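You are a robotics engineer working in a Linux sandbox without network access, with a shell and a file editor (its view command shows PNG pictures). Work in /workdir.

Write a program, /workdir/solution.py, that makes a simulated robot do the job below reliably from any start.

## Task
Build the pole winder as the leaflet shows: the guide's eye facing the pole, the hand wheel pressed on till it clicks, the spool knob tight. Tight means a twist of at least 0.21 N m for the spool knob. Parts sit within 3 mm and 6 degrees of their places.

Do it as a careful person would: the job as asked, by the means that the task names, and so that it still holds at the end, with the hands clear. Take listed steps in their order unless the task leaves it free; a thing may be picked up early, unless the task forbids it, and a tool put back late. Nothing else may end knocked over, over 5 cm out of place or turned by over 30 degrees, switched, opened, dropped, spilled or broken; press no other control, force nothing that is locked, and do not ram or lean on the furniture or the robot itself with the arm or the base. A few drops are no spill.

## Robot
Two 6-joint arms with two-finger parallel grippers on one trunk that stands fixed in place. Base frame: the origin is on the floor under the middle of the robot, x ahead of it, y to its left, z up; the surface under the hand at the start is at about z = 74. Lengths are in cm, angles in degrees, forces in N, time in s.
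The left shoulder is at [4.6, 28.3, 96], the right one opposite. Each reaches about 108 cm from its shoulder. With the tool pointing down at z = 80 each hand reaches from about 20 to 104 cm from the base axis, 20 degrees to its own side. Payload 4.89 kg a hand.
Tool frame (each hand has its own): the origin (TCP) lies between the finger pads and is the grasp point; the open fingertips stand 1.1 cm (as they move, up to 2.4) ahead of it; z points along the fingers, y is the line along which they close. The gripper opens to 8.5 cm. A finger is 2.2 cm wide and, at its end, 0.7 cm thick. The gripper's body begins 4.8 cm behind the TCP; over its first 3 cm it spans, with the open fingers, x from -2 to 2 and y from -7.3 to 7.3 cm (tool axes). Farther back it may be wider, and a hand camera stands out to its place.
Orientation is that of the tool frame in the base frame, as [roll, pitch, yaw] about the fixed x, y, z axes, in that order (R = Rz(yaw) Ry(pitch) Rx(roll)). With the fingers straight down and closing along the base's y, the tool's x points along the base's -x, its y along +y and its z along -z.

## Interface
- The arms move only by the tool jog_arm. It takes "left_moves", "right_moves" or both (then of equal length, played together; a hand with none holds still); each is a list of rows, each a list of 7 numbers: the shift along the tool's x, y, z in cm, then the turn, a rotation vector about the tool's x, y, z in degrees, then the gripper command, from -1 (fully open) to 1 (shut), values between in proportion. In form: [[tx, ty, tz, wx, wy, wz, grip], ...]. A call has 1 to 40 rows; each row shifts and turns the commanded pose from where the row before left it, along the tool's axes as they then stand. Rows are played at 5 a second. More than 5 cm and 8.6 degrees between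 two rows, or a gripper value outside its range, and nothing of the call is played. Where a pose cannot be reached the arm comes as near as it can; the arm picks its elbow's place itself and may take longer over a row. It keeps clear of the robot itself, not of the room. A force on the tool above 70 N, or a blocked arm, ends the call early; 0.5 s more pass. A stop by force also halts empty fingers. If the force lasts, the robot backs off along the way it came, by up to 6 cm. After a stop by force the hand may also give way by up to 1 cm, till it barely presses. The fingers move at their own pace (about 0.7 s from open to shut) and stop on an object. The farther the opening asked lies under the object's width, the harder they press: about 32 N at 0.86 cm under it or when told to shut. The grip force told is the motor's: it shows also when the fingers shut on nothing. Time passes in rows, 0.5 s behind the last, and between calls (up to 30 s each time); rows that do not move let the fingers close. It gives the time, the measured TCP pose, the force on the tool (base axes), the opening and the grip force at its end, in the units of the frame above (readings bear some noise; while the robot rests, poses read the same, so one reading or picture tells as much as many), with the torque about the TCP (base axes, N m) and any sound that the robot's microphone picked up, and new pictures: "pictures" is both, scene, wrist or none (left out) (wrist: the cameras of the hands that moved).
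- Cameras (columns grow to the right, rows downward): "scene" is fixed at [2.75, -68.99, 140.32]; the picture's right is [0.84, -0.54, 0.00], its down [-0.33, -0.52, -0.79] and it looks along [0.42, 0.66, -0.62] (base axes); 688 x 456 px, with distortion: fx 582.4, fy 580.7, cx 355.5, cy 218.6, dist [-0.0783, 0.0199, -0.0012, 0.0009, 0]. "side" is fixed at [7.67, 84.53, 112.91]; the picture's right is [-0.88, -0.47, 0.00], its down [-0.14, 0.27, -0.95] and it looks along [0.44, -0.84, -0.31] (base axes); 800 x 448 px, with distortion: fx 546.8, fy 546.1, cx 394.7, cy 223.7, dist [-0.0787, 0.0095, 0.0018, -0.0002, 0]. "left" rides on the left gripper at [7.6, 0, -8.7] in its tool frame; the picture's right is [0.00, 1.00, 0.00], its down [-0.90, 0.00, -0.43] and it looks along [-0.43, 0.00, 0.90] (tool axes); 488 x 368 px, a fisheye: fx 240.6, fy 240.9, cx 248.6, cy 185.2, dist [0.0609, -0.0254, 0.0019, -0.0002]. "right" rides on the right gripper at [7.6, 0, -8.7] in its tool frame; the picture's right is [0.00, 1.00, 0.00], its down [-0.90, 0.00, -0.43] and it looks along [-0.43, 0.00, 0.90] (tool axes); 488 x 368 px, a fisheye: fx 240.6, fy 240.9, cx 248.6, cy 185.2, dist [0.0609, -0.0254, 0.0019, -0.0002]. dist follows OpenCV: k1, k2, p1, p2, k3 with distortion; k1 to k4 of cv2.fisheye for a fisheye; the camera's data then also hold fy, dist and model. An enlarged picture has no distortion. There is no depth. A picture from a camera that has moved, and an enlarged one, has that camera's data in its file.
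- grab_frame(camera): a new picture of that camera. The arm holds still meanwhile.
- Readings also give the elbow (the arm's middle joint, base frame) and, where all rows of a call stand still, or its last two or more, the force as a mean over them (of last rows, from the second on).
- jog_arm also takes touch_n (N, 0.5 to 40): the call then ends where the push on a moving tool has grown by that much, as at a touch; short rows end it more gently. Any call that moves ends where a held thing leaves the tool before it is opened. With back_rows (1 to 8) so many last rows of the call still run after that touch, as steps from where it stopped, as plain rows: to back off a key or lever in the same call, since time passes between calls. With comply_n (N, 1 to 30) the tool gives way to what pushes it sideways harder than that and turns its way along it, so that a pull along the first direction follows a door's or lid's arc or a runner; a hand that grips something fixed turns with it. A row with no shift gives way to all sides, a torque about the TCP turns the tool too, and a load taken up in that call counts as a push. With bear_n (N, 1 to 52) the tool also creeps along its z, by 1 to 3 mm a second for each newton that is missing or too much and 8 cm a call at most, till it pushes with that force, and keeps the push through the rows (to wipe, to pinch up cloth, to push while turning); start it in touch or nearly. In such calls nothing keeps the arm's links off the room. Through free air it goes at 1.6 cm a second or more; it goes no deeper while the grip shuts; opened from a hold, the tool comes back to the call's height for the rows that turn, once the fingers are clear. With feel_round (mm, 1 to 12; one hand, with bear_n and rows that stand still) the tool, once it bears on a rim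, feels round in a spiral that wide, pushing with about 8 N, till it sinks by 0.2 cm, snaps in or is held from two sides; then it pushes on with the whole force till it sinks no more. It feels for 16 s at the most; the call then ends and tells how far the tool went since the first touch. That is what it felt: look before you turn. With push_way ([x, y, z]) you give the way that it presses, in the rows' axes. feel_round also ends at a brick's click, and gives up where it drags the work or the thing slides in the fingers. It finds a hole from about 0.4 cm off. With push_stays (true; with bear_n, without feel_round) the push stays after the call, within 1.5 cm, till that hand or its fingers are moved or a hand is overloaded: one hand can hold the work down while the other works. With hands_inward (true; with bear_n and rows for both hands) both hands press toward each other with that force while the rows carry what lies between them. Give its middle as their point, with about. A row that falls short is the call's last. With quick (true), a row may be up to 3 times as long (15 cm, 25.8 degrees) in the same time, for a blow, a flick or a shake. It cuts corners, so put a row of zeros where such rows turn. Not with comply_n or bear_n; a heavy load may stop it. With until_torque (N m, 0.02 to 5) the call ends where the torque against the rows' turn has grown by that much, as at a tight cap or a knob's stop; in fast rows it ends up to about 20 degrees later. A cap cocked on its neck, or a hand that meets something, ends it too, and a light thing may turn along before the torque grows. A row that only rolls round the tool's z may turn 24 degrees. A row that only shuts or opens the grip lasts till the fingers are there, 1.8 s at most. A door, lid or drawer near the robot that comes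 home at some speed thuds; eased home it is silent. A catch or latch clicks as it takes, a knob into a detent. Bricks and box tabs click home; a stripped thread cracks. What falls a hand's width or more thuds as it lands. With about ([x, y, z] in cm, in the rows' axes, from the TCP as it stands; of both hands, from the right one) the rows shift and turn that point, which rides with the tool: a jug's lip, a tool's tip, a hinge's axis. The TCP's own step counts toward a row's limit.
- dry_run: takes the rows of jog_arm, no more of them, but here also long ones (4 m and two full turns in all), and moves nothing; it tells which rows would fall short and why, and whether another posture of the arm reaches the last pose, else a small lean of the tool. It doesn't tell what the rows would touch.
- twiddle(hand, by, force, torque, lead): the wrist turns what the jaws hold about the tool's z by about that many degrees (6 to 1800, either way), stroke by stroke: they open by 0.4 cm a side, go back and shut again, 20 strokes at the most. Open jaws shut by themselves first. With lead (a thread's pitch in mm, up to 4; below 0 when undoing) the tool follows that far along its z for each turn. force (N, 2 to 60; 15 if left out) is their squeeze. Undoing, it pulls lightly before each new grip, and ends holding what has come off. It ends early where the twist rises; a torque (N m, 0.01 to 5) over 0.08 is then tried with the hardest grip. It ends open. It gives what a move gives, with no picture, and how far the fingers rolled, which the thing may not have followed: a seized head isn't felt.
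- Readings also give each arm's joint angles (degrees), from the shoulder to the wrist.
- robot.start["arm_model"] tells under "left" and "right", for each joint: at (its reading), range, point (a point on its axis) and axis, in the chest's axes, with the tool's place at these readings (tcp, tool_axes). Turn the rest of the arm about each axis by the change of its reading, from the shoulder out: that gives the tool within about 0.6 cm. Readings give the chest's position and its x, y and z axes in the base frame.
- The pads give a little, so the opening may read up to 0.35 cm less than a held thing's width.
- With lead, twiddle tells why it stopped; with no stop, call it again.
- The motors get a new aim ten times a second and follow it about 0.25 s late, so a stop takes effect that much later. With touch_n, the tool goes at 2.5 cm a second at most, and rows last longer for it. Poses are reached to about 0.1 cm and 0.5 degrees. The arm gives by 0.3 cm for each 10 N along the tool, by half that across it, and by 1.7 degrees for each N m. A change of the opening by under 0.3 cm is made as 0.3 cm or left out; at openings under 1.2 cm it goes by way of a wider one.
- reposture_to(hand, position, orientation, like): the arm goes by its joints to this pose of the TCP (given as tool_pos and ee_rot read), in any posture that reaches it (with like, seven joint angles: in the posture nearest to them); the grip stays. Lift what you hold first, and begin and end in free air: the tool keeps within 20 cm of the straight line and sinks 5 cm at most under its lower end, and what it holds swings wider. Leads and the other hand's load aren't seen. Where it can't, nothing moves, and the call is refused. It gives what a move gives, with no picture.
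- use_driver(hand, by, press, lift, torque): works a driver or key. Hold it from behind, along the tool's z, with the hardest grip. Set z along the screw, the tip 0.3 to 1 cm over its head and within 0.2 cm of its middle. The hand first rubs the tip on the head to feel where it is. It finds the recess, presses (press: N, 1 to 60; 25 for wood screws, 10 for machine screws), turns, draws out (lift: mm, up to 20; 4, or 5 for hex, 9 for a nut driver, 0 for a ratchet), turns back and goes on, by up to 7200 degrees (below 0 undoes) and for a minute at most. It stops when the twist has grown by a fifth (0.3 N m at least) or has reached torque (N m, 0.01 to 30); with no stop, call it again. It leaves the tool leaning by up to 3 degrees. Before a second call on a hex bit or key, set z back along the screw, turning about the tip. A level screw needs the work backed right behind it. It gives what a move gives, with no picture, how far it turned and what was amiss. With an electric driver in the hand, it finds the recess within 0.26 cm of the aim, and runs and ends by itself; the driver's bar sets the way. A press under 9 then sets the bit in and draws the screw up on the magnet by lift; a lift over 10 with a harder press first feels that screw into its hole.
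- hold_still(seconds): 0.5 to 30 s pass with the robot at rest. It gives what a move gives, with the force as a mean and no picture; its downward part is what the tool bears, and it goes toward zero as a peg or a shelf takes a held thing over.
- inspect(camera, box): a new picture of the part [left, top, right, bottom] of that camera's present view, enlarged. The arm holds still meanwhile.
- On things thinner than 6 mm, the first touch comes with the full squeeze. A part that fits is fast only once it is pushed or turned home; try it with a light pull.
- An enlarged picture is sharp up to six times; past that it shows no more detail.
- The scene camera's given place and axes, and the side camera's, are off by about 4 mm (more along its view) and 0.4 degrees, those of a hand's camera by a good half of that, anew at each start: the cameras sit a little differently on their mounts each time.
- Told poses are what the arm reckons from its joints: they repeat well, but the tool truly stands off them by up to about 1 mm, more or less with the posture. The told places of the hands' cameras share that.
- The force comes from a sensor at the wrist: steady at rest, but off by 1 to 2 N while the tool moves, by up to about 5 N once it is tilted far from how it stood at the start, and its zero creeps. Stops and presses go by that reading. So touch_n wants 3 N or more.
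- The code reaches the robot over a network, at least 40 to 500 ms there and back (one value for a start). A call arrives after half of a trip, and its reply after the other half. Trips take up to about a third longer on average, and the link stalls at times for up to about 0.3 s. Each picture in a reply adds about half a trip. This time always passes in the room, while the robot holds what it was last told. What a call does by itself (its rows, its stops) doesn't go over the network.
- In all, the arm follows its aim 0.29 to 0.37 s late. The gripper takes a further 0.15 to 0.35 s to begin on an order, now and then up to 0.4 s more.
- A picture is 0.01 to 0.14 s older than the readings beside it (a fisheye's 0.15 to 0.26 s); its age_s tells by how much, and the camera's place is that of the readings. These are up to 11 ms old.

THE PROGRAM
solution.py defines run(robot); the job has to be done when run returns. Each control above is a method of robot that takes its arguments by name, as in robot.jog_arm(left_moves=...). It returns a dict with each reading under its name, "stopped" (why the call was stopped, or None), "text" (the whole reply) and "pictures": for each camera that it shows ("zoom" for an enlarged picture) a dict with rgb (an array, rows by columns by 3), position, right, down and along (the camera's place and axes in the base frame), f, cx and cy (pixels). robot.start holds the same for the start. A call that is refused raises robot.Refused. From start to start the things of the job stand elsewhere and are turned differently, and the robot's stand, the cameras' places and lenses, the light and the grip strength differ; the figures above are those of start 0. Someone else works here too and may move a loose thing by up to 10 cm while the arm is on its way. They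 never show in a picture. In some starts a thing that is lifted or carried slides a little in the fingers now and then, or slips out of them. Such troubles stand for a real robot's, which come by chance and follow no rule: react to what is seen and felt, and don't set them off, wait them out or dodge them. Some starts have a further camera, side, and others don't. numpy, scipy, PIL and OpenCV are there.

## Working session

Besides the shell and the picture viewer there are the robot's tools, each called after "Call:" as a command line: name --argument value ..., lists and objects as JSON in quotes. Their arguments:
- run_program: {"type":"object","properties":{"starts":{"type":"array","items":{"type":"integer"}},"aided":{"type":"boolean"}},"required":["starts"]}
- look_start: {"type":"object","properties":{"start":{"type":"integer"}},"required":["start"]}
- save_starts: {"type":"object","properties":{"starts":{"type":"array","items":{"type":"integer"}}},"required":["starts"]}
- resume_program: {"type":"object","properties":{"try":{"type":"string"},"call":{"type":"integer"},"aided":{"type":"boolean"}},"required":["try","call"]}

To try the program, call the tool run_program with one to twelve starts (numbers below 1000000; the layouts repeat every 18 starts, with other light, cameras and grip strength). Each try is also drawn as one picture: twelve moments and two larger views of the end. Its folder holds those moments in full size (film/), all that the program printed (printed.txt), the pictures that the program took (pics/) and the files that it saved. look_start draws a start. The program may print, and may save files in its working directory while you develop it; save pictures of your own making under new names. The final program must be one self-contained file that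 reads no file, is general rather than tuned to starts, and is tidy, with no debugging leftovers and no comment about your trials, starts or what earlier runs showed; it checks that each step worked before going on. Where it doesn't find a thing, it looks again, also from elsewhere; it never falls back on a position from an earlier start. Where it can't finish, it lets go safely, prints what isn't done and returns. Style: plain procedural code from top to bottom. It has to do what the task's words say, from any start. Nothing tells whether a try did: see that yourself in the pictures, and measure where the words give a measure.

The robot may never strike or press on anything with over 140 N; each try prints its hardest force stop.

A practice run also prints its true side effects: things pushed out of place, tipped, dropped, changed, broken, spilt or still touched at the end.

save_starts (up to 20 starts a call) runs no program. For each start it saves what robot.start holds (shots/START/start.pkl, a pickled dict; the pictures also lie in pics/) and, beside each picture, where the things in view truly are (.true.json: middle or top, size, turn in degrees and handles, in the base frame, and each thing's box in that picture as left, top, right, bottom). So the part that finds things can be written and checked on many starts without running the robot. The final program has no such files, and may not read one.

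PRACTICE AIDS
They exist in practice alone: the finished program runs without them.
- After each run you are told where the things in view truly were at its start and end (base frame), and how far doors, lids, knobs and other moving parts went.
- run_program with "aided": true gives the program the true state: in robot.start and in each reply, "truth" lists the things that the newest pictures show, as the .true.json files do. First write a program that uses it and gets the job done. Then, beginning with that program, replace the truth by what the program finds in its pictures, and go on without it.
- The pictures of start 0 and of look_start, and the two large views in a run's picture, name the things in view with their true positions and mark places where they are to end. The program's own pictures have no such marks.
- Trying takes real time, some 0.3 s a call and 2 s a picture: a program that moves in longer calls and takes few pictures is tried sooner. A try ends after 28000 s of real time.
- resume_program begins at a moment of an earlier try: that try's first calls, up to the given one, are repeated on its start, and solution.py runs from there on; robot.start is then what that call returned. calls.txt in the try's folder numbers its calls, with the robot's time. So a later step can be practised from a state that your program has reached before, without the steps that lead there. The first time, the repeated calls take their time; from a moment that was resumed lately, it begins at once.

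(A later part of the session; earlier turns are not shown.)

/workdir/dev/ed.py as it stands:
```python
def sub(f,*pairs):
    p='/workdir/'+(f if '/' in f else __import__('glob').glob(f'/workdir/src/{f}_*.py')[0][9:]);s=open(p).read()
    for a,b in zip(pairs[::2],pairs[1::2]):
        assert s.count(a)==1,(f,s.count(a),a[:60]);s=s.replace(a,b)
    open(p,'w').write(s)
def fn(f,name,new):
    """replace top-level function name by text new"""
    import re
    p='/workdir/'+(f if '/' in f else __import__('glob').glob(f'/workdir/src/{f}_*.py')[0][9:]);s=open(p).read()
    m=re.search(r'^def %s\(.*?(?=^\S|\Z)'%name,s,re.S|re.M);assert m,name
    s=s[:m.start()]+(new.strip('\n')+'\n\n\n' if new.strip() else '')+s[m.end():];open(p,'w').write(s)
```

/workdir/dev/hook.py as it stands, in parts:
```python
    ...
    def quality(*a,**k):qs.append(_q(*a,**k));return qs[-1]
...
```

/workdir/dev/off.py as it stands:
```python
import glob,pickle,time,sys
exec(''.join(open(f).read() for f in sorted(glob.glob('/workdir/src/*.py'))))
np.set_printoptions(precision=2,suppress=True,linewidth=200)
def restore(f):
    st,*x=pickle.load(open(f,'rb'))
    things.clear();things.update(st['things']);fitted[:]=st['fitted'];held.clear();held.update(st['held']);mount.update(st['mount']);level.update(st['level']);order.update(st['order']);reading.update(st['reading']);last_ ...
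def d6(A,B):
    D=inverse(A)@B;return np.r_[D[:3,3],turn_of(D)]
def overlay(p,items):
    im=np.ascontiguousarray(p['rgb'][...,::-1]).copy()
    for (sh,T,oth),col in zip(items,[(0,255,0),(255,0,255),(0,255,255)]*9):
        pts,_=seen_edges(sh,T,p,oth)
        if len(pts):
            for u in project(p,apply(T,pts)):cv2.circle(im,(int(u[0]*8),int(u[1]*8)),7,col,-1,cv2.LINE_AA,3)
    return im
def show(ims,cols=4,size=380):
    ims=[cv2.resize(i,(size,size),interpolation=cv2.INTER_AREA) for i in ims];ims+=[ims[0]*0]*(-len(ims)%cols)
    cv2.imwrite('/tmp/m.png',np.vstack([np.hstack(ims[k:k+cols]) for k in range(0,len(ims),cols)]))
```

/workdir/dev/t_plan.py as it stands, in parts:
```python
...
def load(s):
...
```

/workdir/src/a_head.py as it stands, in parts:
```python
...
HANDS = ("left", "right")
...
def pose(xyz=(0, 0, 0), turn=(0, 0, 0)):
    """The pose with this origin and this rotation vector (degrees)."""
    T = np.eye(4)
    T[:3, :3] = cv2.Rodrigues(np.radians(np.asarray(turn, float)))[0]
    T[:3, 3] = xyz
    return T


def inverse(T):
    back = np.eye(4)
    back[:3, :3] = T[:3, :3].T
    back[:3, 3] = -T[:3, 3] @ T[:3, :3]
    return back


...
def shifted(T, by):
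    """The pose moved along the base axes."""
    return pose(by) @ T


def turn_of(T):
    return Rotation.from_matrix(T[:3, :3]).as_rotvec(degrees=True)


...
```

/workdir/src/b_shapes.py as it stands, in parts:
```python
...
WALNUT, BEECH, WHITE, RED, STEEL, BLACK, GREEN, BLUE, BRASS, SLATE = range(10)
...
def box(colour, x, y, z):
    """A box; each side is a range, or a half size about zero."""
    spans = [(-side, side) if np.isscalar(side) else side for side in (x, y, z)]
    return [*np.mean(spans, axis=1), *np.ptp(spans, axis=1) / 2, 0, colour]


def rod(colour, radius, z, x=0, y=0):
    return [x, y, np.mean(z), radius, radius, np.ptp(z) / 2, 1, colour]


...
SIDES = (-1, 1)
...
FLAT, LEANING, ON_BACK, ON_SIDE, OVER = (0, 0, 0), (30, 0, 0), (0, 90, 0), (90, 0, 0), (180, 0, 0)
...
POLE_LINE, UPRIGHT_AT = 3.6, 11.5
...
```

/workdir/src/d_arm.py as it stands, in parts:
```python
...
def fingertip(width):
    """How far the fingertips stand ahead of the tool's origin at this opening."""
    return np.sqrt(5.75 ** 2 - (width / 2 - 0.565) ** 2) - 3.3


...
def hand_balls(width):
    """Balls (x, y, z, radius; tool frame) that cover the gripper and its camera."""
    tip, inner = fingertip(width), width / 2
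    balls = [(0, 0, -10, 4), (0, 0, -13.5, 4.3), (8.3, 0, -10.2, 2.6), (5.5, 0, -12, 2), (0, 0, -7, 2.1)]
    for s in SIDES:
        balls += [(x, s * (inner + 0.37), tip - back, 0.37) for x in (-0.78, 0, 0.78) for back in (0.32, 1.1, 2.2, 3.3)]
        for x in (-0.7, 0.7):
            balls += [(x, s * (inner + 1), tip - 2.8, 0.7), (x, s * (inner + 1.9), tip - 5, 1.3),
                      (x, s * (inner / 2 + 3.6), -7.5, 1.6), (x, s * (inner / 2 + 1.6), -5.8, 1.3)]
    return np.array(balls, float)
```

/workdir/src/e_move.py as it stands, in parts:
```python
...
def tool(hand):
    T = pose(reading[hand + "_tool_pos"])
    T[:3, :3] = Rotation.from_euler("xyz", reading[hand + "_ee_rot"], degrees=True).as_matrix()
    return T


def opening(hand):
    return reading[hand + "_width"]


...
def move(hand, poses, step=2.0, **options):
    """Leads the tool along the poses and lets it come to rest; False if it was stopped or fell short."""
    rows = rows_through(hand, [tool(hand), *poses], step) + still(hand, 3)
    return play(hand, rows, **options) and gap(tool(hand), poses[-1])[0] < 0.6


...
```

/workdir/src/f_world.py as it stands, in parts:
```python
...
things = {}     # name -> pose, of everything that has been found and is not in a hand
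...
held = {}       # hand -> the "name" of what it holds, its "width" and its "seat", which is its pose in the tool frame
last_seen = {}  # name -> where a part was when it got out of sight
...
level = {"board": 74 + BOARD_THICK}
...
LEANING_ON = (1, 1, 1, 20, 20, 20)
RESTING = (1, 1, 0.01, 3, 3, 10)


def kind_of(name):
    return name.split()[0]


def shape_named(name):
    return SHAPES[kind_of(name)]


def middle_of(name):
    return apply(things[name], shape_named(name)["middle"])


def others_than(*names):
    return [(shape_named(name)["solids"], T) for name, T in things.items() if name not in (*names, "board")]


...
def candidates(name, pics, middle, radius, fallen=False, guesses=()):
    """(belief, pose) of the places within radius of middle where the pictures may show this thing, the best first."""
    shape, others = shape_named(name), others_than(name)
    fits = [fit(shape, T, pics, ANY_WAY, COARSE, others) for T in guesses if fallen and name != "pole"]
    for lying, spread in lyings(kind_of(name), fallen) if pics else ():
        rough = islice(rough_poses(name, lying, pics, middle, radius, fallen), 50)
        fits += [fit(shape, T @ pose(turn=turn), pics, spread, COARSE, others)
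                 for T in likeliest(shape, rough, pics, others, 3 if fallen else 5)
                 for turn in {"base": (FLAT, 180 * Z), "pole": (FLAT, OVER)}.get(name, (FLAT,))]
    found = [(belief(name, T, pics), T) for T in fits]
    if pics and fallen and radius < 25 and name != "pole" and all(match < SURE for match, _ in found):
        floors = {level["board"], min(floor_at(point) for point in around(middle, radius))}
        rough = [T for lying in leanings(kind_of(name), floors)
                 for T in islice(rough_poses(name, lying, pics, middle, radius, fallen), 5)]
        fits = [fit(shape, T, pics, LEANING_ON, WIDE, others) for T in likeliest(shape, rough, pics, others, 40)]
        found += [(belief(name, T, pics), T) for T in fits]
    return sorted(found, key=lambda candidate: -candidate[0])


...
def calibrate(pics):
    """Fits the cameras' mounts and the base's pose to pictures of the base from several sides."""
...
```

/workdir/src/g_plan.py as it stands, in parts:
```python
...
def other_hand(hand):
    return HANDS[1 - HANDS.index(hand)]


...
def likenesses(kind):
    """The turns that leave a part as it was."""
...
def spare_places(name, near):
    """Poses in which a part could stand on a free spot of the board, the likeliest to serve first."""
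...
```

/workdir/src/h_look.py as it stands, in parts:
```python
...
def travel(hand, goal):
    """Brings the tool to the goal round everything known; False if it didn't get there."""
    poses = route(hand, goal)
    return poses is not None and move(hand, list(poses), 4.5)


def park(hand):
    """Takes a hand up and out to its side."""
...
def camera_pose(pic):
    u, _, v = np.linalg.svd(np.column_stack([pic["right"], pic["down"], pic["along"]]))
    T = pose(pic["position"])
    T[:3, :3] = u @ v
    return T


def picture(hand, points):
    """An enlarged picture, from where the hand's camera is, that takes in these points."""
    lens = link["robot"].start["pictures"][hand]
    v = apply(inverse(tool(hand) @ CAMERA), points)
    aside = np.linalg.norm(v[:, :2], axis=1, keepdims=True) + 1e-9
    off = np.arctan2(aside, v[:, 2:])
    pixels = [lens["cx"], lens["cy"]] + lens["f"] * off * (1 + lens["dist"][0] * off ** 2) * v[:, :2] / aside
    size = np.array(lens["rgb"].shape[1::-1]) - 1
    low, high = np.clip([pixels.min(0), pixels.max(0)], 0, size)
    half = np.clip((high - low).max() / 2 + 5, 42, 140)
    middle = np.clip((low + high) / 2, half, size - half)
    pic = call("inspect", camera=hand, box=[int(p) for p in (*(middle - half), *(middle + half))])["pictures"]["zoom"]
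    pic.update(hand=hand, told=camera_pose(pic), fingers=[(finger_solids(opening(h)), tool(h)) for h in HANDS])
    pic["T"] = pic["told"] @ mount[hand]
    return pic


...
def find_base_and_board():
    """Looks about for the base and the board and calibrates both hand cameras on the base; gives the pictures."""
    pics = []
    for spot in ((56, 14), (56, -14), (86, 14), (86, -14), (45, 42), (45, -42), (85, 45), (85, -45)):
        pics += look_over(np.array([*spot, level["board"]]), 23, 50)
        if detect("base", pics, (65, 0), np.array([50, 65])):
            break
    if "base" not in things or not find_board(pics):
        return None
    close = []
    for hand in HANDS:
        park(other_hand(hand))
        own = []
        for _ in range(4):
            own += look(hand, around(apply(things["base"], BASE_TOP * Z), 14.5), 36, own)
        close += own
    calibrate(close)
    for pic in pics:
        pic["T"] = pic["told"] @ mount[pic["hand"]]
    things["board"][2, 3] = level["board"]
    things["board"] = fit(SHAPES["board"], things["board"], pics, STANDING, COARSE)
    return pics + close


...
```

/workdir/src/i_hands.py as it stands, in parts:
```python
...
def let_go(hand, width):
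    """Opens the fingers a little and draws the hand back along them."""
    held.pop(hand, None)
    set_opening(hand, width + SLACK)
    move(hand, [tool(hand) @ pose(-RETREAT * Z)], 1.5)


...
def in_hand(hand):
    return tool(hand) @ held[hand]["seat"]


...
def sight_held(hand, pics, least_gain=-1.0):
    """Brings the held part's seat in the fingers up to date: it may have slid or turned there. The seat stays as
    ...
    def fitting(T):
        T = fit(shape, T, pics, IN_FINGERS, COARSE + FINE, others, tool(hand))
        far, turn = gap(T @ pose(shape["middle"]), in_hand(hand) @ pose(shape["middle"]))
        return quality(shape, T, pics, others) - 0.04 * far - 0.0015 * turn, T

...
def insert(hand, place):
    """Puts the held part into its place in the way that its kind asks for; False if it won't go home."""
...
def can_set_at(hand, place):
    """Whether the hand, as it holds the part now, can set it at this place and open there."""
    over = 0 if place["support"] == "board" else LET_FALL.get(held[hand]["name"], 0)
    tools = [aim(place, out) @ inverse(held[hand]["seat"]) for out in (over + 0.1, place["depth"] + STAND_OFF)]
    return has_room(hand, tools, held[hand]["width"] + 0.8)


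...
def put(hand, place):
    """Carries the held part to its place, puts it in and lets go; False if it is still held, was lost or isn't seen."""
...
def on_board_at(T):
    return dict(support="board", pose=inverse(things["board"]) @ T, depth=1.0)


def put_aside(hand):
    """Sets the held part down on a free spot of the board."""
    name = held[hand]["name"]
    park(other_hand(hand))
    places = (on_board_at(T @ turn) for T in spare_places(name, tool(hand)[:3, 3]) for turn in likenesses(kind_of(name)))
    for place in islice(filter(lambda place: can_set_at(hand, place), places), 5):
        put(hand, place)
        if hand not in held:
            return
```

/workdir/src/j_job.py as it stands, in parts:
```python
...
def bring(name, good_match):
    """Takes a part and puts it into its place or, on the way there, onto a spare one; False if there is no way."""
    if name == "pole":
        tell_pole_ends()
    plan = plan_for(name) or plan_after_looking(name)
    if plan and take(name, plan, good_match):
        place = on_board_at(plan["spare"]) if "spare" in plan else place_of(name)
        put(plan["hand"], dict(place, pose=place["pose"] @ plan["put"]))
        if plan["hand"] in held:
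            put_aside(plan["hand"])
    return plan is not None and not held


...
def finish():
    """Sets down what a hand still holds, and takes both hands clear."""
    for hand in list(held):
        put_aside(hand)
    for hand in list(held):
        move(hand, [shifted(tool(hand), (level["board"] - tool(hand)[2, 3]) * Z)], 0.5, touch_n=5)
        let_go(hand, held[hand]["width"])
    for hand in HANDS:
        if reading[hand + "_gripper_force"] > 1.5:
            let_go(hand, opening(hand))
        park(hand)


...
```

View /tmp/m.png

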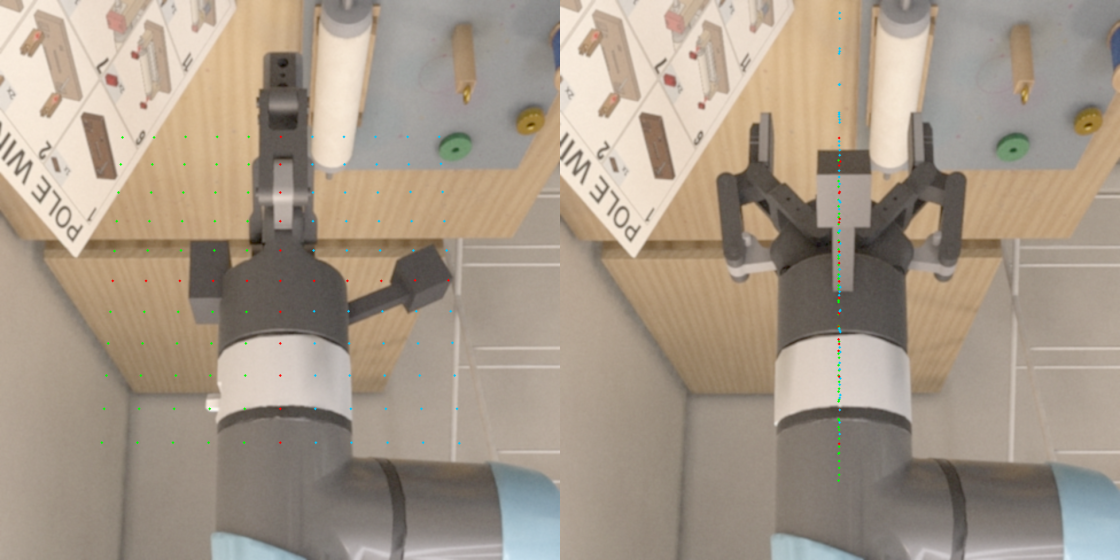

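```bash
cd /workdir && export OMP_NUM_THREADS=1 && sed -n '/DONE pole/,/DONE keeper 1/p' runs/024_start135/log.txt | cut -c1-120; cat dev/t_sight.py; cat > /tmp/e.py <<'E'
import sys;sys.path.insert(0,'dev')
from ed import *
fn('d','finger_solids','''
def hand_solids(width):
    """The gripper, its plug box and the back of its camera (tool frame), for what they hide."""
    tip, inner = fingertip(width), width / 2
    fingers = [solid for s in SIDES for solid in (
        box(BLACK, 1.15, (s * (inner + 0.02), s * (inner + 0.8)), (tip - 3.8, tip + 0.05)),
        box(BLACK, 1.0, (s * (inner + 0.5), s * (inner + 1.7)), (tip - 3.8, tip - 1.6)),
        box(BLACK, 2.0, (s * (inner + 0.1), s * (inner + 3.3)), (-9, tip - 3.8)))]
    return np.array([*fingers, box(BLACK, 3, 4, (-14, -6)), rod(BLACK, 4, (-30, -9.8)),
                     box(BLACK, (-5.6, -3), 1.8, (-12.5, -7.8)), box(BLACK, (3, 10), 1.5, (-12, -9.8))])
''')
for f in ('src/h_look.py',):
    s=open(f).read();open(f,'w').write(s.replace('finger_solids','hand_solids'))
sub('d','''        for x in (-0.7, 0.7):''','''        balls += [(-4.3, s * 0.7, z, 1.4) for z in (-9.2, -11.2)]
        for x in (-0.7, 0.7):''')
sub('i','return quality(shape, T, pics, others) - 0.04 * far - 0.0015 * turn, T','return np.mean([quality(shape, T, [pic], others) for pic in pics]) - 0.04 * far - 0.0015 * turn, T')
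sub('h','''    calibrate(close)
''','''    things["base"] = [*candidates("base", close, middle_of("base"), 12), (0, things["base"])][0][1]
    calibrate(close)
''')
sub('f','''{"base": (FLAT, 180 * Z), "pole": (FLAT, OVER)}.get(name, (FLAT,))]''','''LOOKALIKES.get(name, [np.eye(4)])]''','T @ pose(turn=turn), pics, spread','T @ alike, pics, spread','for turn in LOOKALIKES','for alike in LOOKALIKES',
 'RESTING = (1, 1, 0.01, 3, 3, 10)','''RESTING = (1, 1, 0.01, 3, 3, 10)

# Changes of pose that leave much of a thing's outline as it was.
LOOKALIKES = {"base": [pose(y * Y, yaw * Z) for y in (0, 2 * POLE_LINE) for yaw in (0, 180)],
              "pole": [pose(turn=FLAT), pose(turn=OVER)]}''')
fn('i','put_aside','''
def put_aside(hand):
    """Sets the held part down on a free spot of the board: squarely if it can, or else just as it is held."""
    name = held[hand]["name"]
    park(other_hand(hand))
    spots = list(spare_places(name, tool(hand)[:3, 3]))
    places = (on_board_at(T @ turn) for T in spots for turn in likenesses(kind_of(name)))
    for place in islice(filter(lambda place: can_set_at(hand, place), places), 3):
        put(hand, place)
        if hand not in held:
            return
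    for T in spots[:7]:
        if travel(hand, shifted(tool(hand), (T - in_hand(hand))[:3, 3] + 8 * Z)):
            break
    move(hand, [shifted(tool(hand), (level["board"] - tool(hand)[2, 3]) * Z)], 0.5, touch_n=5)
    last_seen[name] = in_hand(hand)[:3, 3]
    let_go(hand, held[hand]["width"])
''')
sub('j','''    for hand in list(held):
        move(hand, [shifted(tool(hand), (level["board"] - tool(hand)[2, 3]) * Z)], 0.5, touch_n=5)
        let_go(hand, held[hand]["width"])
''','','return plan is not None and not held','return plan is not None')
E
python /tmp/e.py; ls runs/024_start142/pics | head -4; cat runs/024_start142/pics/001_zoom.json 2>/dev/null | tr -d ' \n' | cut -c1-400
```

```text
182   555 DONE pole [0.   0.06 0.41]
184   570 PLAN keeper 1 ('right', 'w', 5.6, 'cost 3.8', 'tilt 15', '') 2s
186   575   last_look q 0.90 [-0.03  0.07  0.   -0.    0.    0.37]
197   603   sight q 0.86 2 slip [-0.06 -0.11 -0.02  0.96] w 5.6
198   611 PUT ASIDE
205   627   sight q 0.86 2 slip [ 0.    0.03  0.01 -1.45] w 5.6
212   640   refit keeper 1  q 0.86 [ 0.02 -0.03 -0.1   0.57  0.36  0.29]
214   651 PLAN keeper 1 ('left', 'w', 5.6, 'cost 2.6', 'tilt 15', '') 1s
216   656   last_look q 0.89 [ 0.05 -0.01  0.    0.   -0.02 -0.3 ]
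227   684   sight q 0.70 2 slip [-0.02 -0.13 -0.05 -0.49] w 5.6
234   707    trace 0.88:0/1 0.85:2/1 0.77:4/2 0.69:5/2 0.25:-1/0 0.02:0/0
234   707   slide_in True [ 0.03 -0.13  0.02 -0.07  0.09 -0.08]
239   712   refit keeper 1  q 0.71 [ 0.    0.06 -0.07  0.13  0.04  0.02]
239   712 DONE keeper 1 [-0.07  0.06  0.13]
exec(open('dev/off.py').read())
rng=np.random.default_rng(1)
for f in sys.argv[1:]:
    hand,pics=restore(f);seat=held[hand]['seat'];name=held[hand]['name'];out=f[9:].replace('/dbg/',' ')[:-4].ljust(30);sh=shape_named(name);M=pose(sh['middle'])
    def rep(ref,lim=(.45,4)):
        D=(held[hand]['seat']@M)[:3,3]-(ref@M)[:3,3];a=turn_of(held[hand]['seat']@inverse(ref))[1]
        return ' | %.2f %5.2f %5.2f %4.0f'%(quality(sh,in_hand(hand),pics,others_than()),D[0],D[2],a)+('*' if abs(D).max()>lim[0] or abs(a)>lim[1] else ' ')
    sight_held(hand,pics[:1],.12);out+=rep(seat)
    held[hand]['seat']=seat;t=time.time();sight_held(hand,pics[:-1]);out+=rep(seat)+'%2.0fs'%(time.time()-t);true=held[hand]['seat']
    x,z,a=rng.uniform(-1.5,1.5),rng.uniform(-.4,1.2),rng.uniform(-20,20)
    held[hand]['seat']=inverse(pose(1.5*Z,a*Y)@pose((x,0,z-1.5)))@true
    sight_held(hand,pics[:1],.12);sight_held(hand,pics[:-1]);out+=' slip %4.1f %4.1f %3.0f'%(x,z,a)+rep(true,(.15,2))
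    if '*' in out:print(out,flush=True)
000_left.json
000_left.png
000_right.json
000_right.png
```

```bash
cd /workdir && export OMP_NUM_THREADS=1 && cat > /tmp/a.py <<'E'
exec(open('dev/off.py').read())
import json
d='runs/024_start142';fs=sorted(glob.glob(d+'/pics/*_zoom.png'));calls=[l for l in open(d+'/calls.txt')];k=[i+1 for i,l in enumerate(calls) if 'inspect' in l]
def ld(f):
    j=json.load(open(f[:-3]+'json'));p=dict(j,rgb=cv2.imread(f)[...,::-1].copy());p['T']=camera_pose(p);return p
pics=[ld(f) for f,n in zip(fs,k) if n<=29];print(len(pics))
things.clear();c=candidates('base',pics[:1],(65,0),np.array([50,65]));print([(round(q,2),T[:2,3].round(1),round(turn_of(T)[2])) for q,T in c[:3]])
restore(d+'/dbg/063_stepupright1.pkl');b,bo=things['base'],things['board'];things.clear();things.update(base=b,board=bo)
t=time.time();c=candidates('base',pics[-8:],middle_of('base'),12);print([(round(q,2),T[:2,3].round(1),round(turn_of(T)[2])) for q,T in c[:8]],time.time()-t)
E
python /tmp/a.py 2>&1 | sed 's/np.float64//g;s/array//g'; cat > dev/t_sight2.py <<'E'
exec(open('dev/off.py').read())
for f in sys.argv[1:]:
    hand,pics=restore(f);seat=held[hand]['seat'];name=held[hand]['name'];sh=shape_named(name);M=pose(sh['middle'])
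    for p in pics:p['fingers']=[(hand_solids(opening(h)),T) for h,(_,T) in zip(HANDS,p['fingers'])]
    sight_held(hand,pics);D=(held[hand]['seat']@M)[:3,3]-(seat@M)[:3,3];a=turn_of(held[hand]['seat']@inverse(seat))[1]
    q=[quality(sh,in_hand(hand),[p],others_than()) for p in pics]
    if abs(D).max()>.35 or abs(a)>3.5 or min(q)<.45:print(f[14:].replace('/dbg/',' ')[:-4],np.array(q),D,'%.0f'%a,flush=True)
E
(python dev/t_plan.py $(seq 0 17) > /tmp/d1.txt 2>&1 &); timeout 500 python dev/t_sight2.py runs/024_*/dbg/*sight*.pkl; cat /tmp/d1.txt | grep -oE "^[0-9]+:|[a-z]+\* [LR][0-9.]+|[a-z]+ NONE|[a-z]+ [LR]([5-9]|[1-9][0-9])\.[0-9]|Error.*" | tr '\n' ' '
```

```text
11
[((0.74), ([38.3, 14.8]), 88), ((0.54), ([31.1, 15.1]), -92), ((0.48), ([38.5, 14.9]), 90)]
[((0.56), ([38.1, 15. ]), 88), ((0.52), ([38., 15.]), 89), ((0.39), ([30.9, 15.2]), -92), ((0.32), ([30.7, 15.2]), -91), ((0.22), ([38.2, 19.3]), 88), ((0.21), ([38.1, 15. ]), -92), ((0.17), ([38.2, 19.4]), -92), ((0.15), ([37.8, 15.1]), -90)] 8.040239572525024
128 196_sightkeeper1 [0.85 0.88] [ 0.07 -0.09  0.39] -0
129 126_sightbearing1 [0.48 0.38] [ 0.33  0.03 -0.21] 1
129 352_sightknob [0.88 0.  ] [ 0.05 -0.04  0.07] 1
132 164_sightbearing2 [0.74 0.76] [ 0.01 -0.07  0.39] -1
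132 212_sightkeeper1 [0.89 0.  ] [0.01 0.04 0.04] -0
132 303_sightpad [0.73 0.66] [0.12 0.09 0.44] 0
133 404_sightpad [0.75 0.49] [ 0.06 -0.15  0.23] -7
134 119_sightbearing1 [0.85 0.  ] [-0.06  0.17  0.02] -0
134 363_sightknob [0.85 0.  ] [-0.48 -0.01  0.32] -11
0: 1: 2: bea R8.3 whe* R4.3 3: kno* L3.2 4: 5: bea L5.1 kee R8.3 6: kee L5.1 kno* L3.9 7: bea* R2.3 kee* R4.1 
```

```bash
cd /workdir; cat /tmp/d1.txt | grep -oE "^[0-9]+:|[a-z]+\* [LR][0-9.]+|[a-z]+ NONE|Error.*" | tr '\n' ' '; echo; wc -l src/*.py; ps aux | grep python | head
```

```text
0: 1: 2: whe* R4.3 3: kno* L3.2 4: 5: 6: kno* L3.9 7: bea* R2.3 kee* R4.1 8: kno* L4.0 
   58 src/a_head.py
  163 src/b_shapes.py
  282 src/c_fit.py
   90 src/d_arm.py
   74 src/e_move.py
  191 src/f_world.py
  251 src/g_plan.py
  222 src/h_look.py
  383 src/i_hands.py
  123 src/j_job.py
 1837 total
agent     7225  0.0  0.0   4320  2664 ?        S    13:34   0:00 grep python
```

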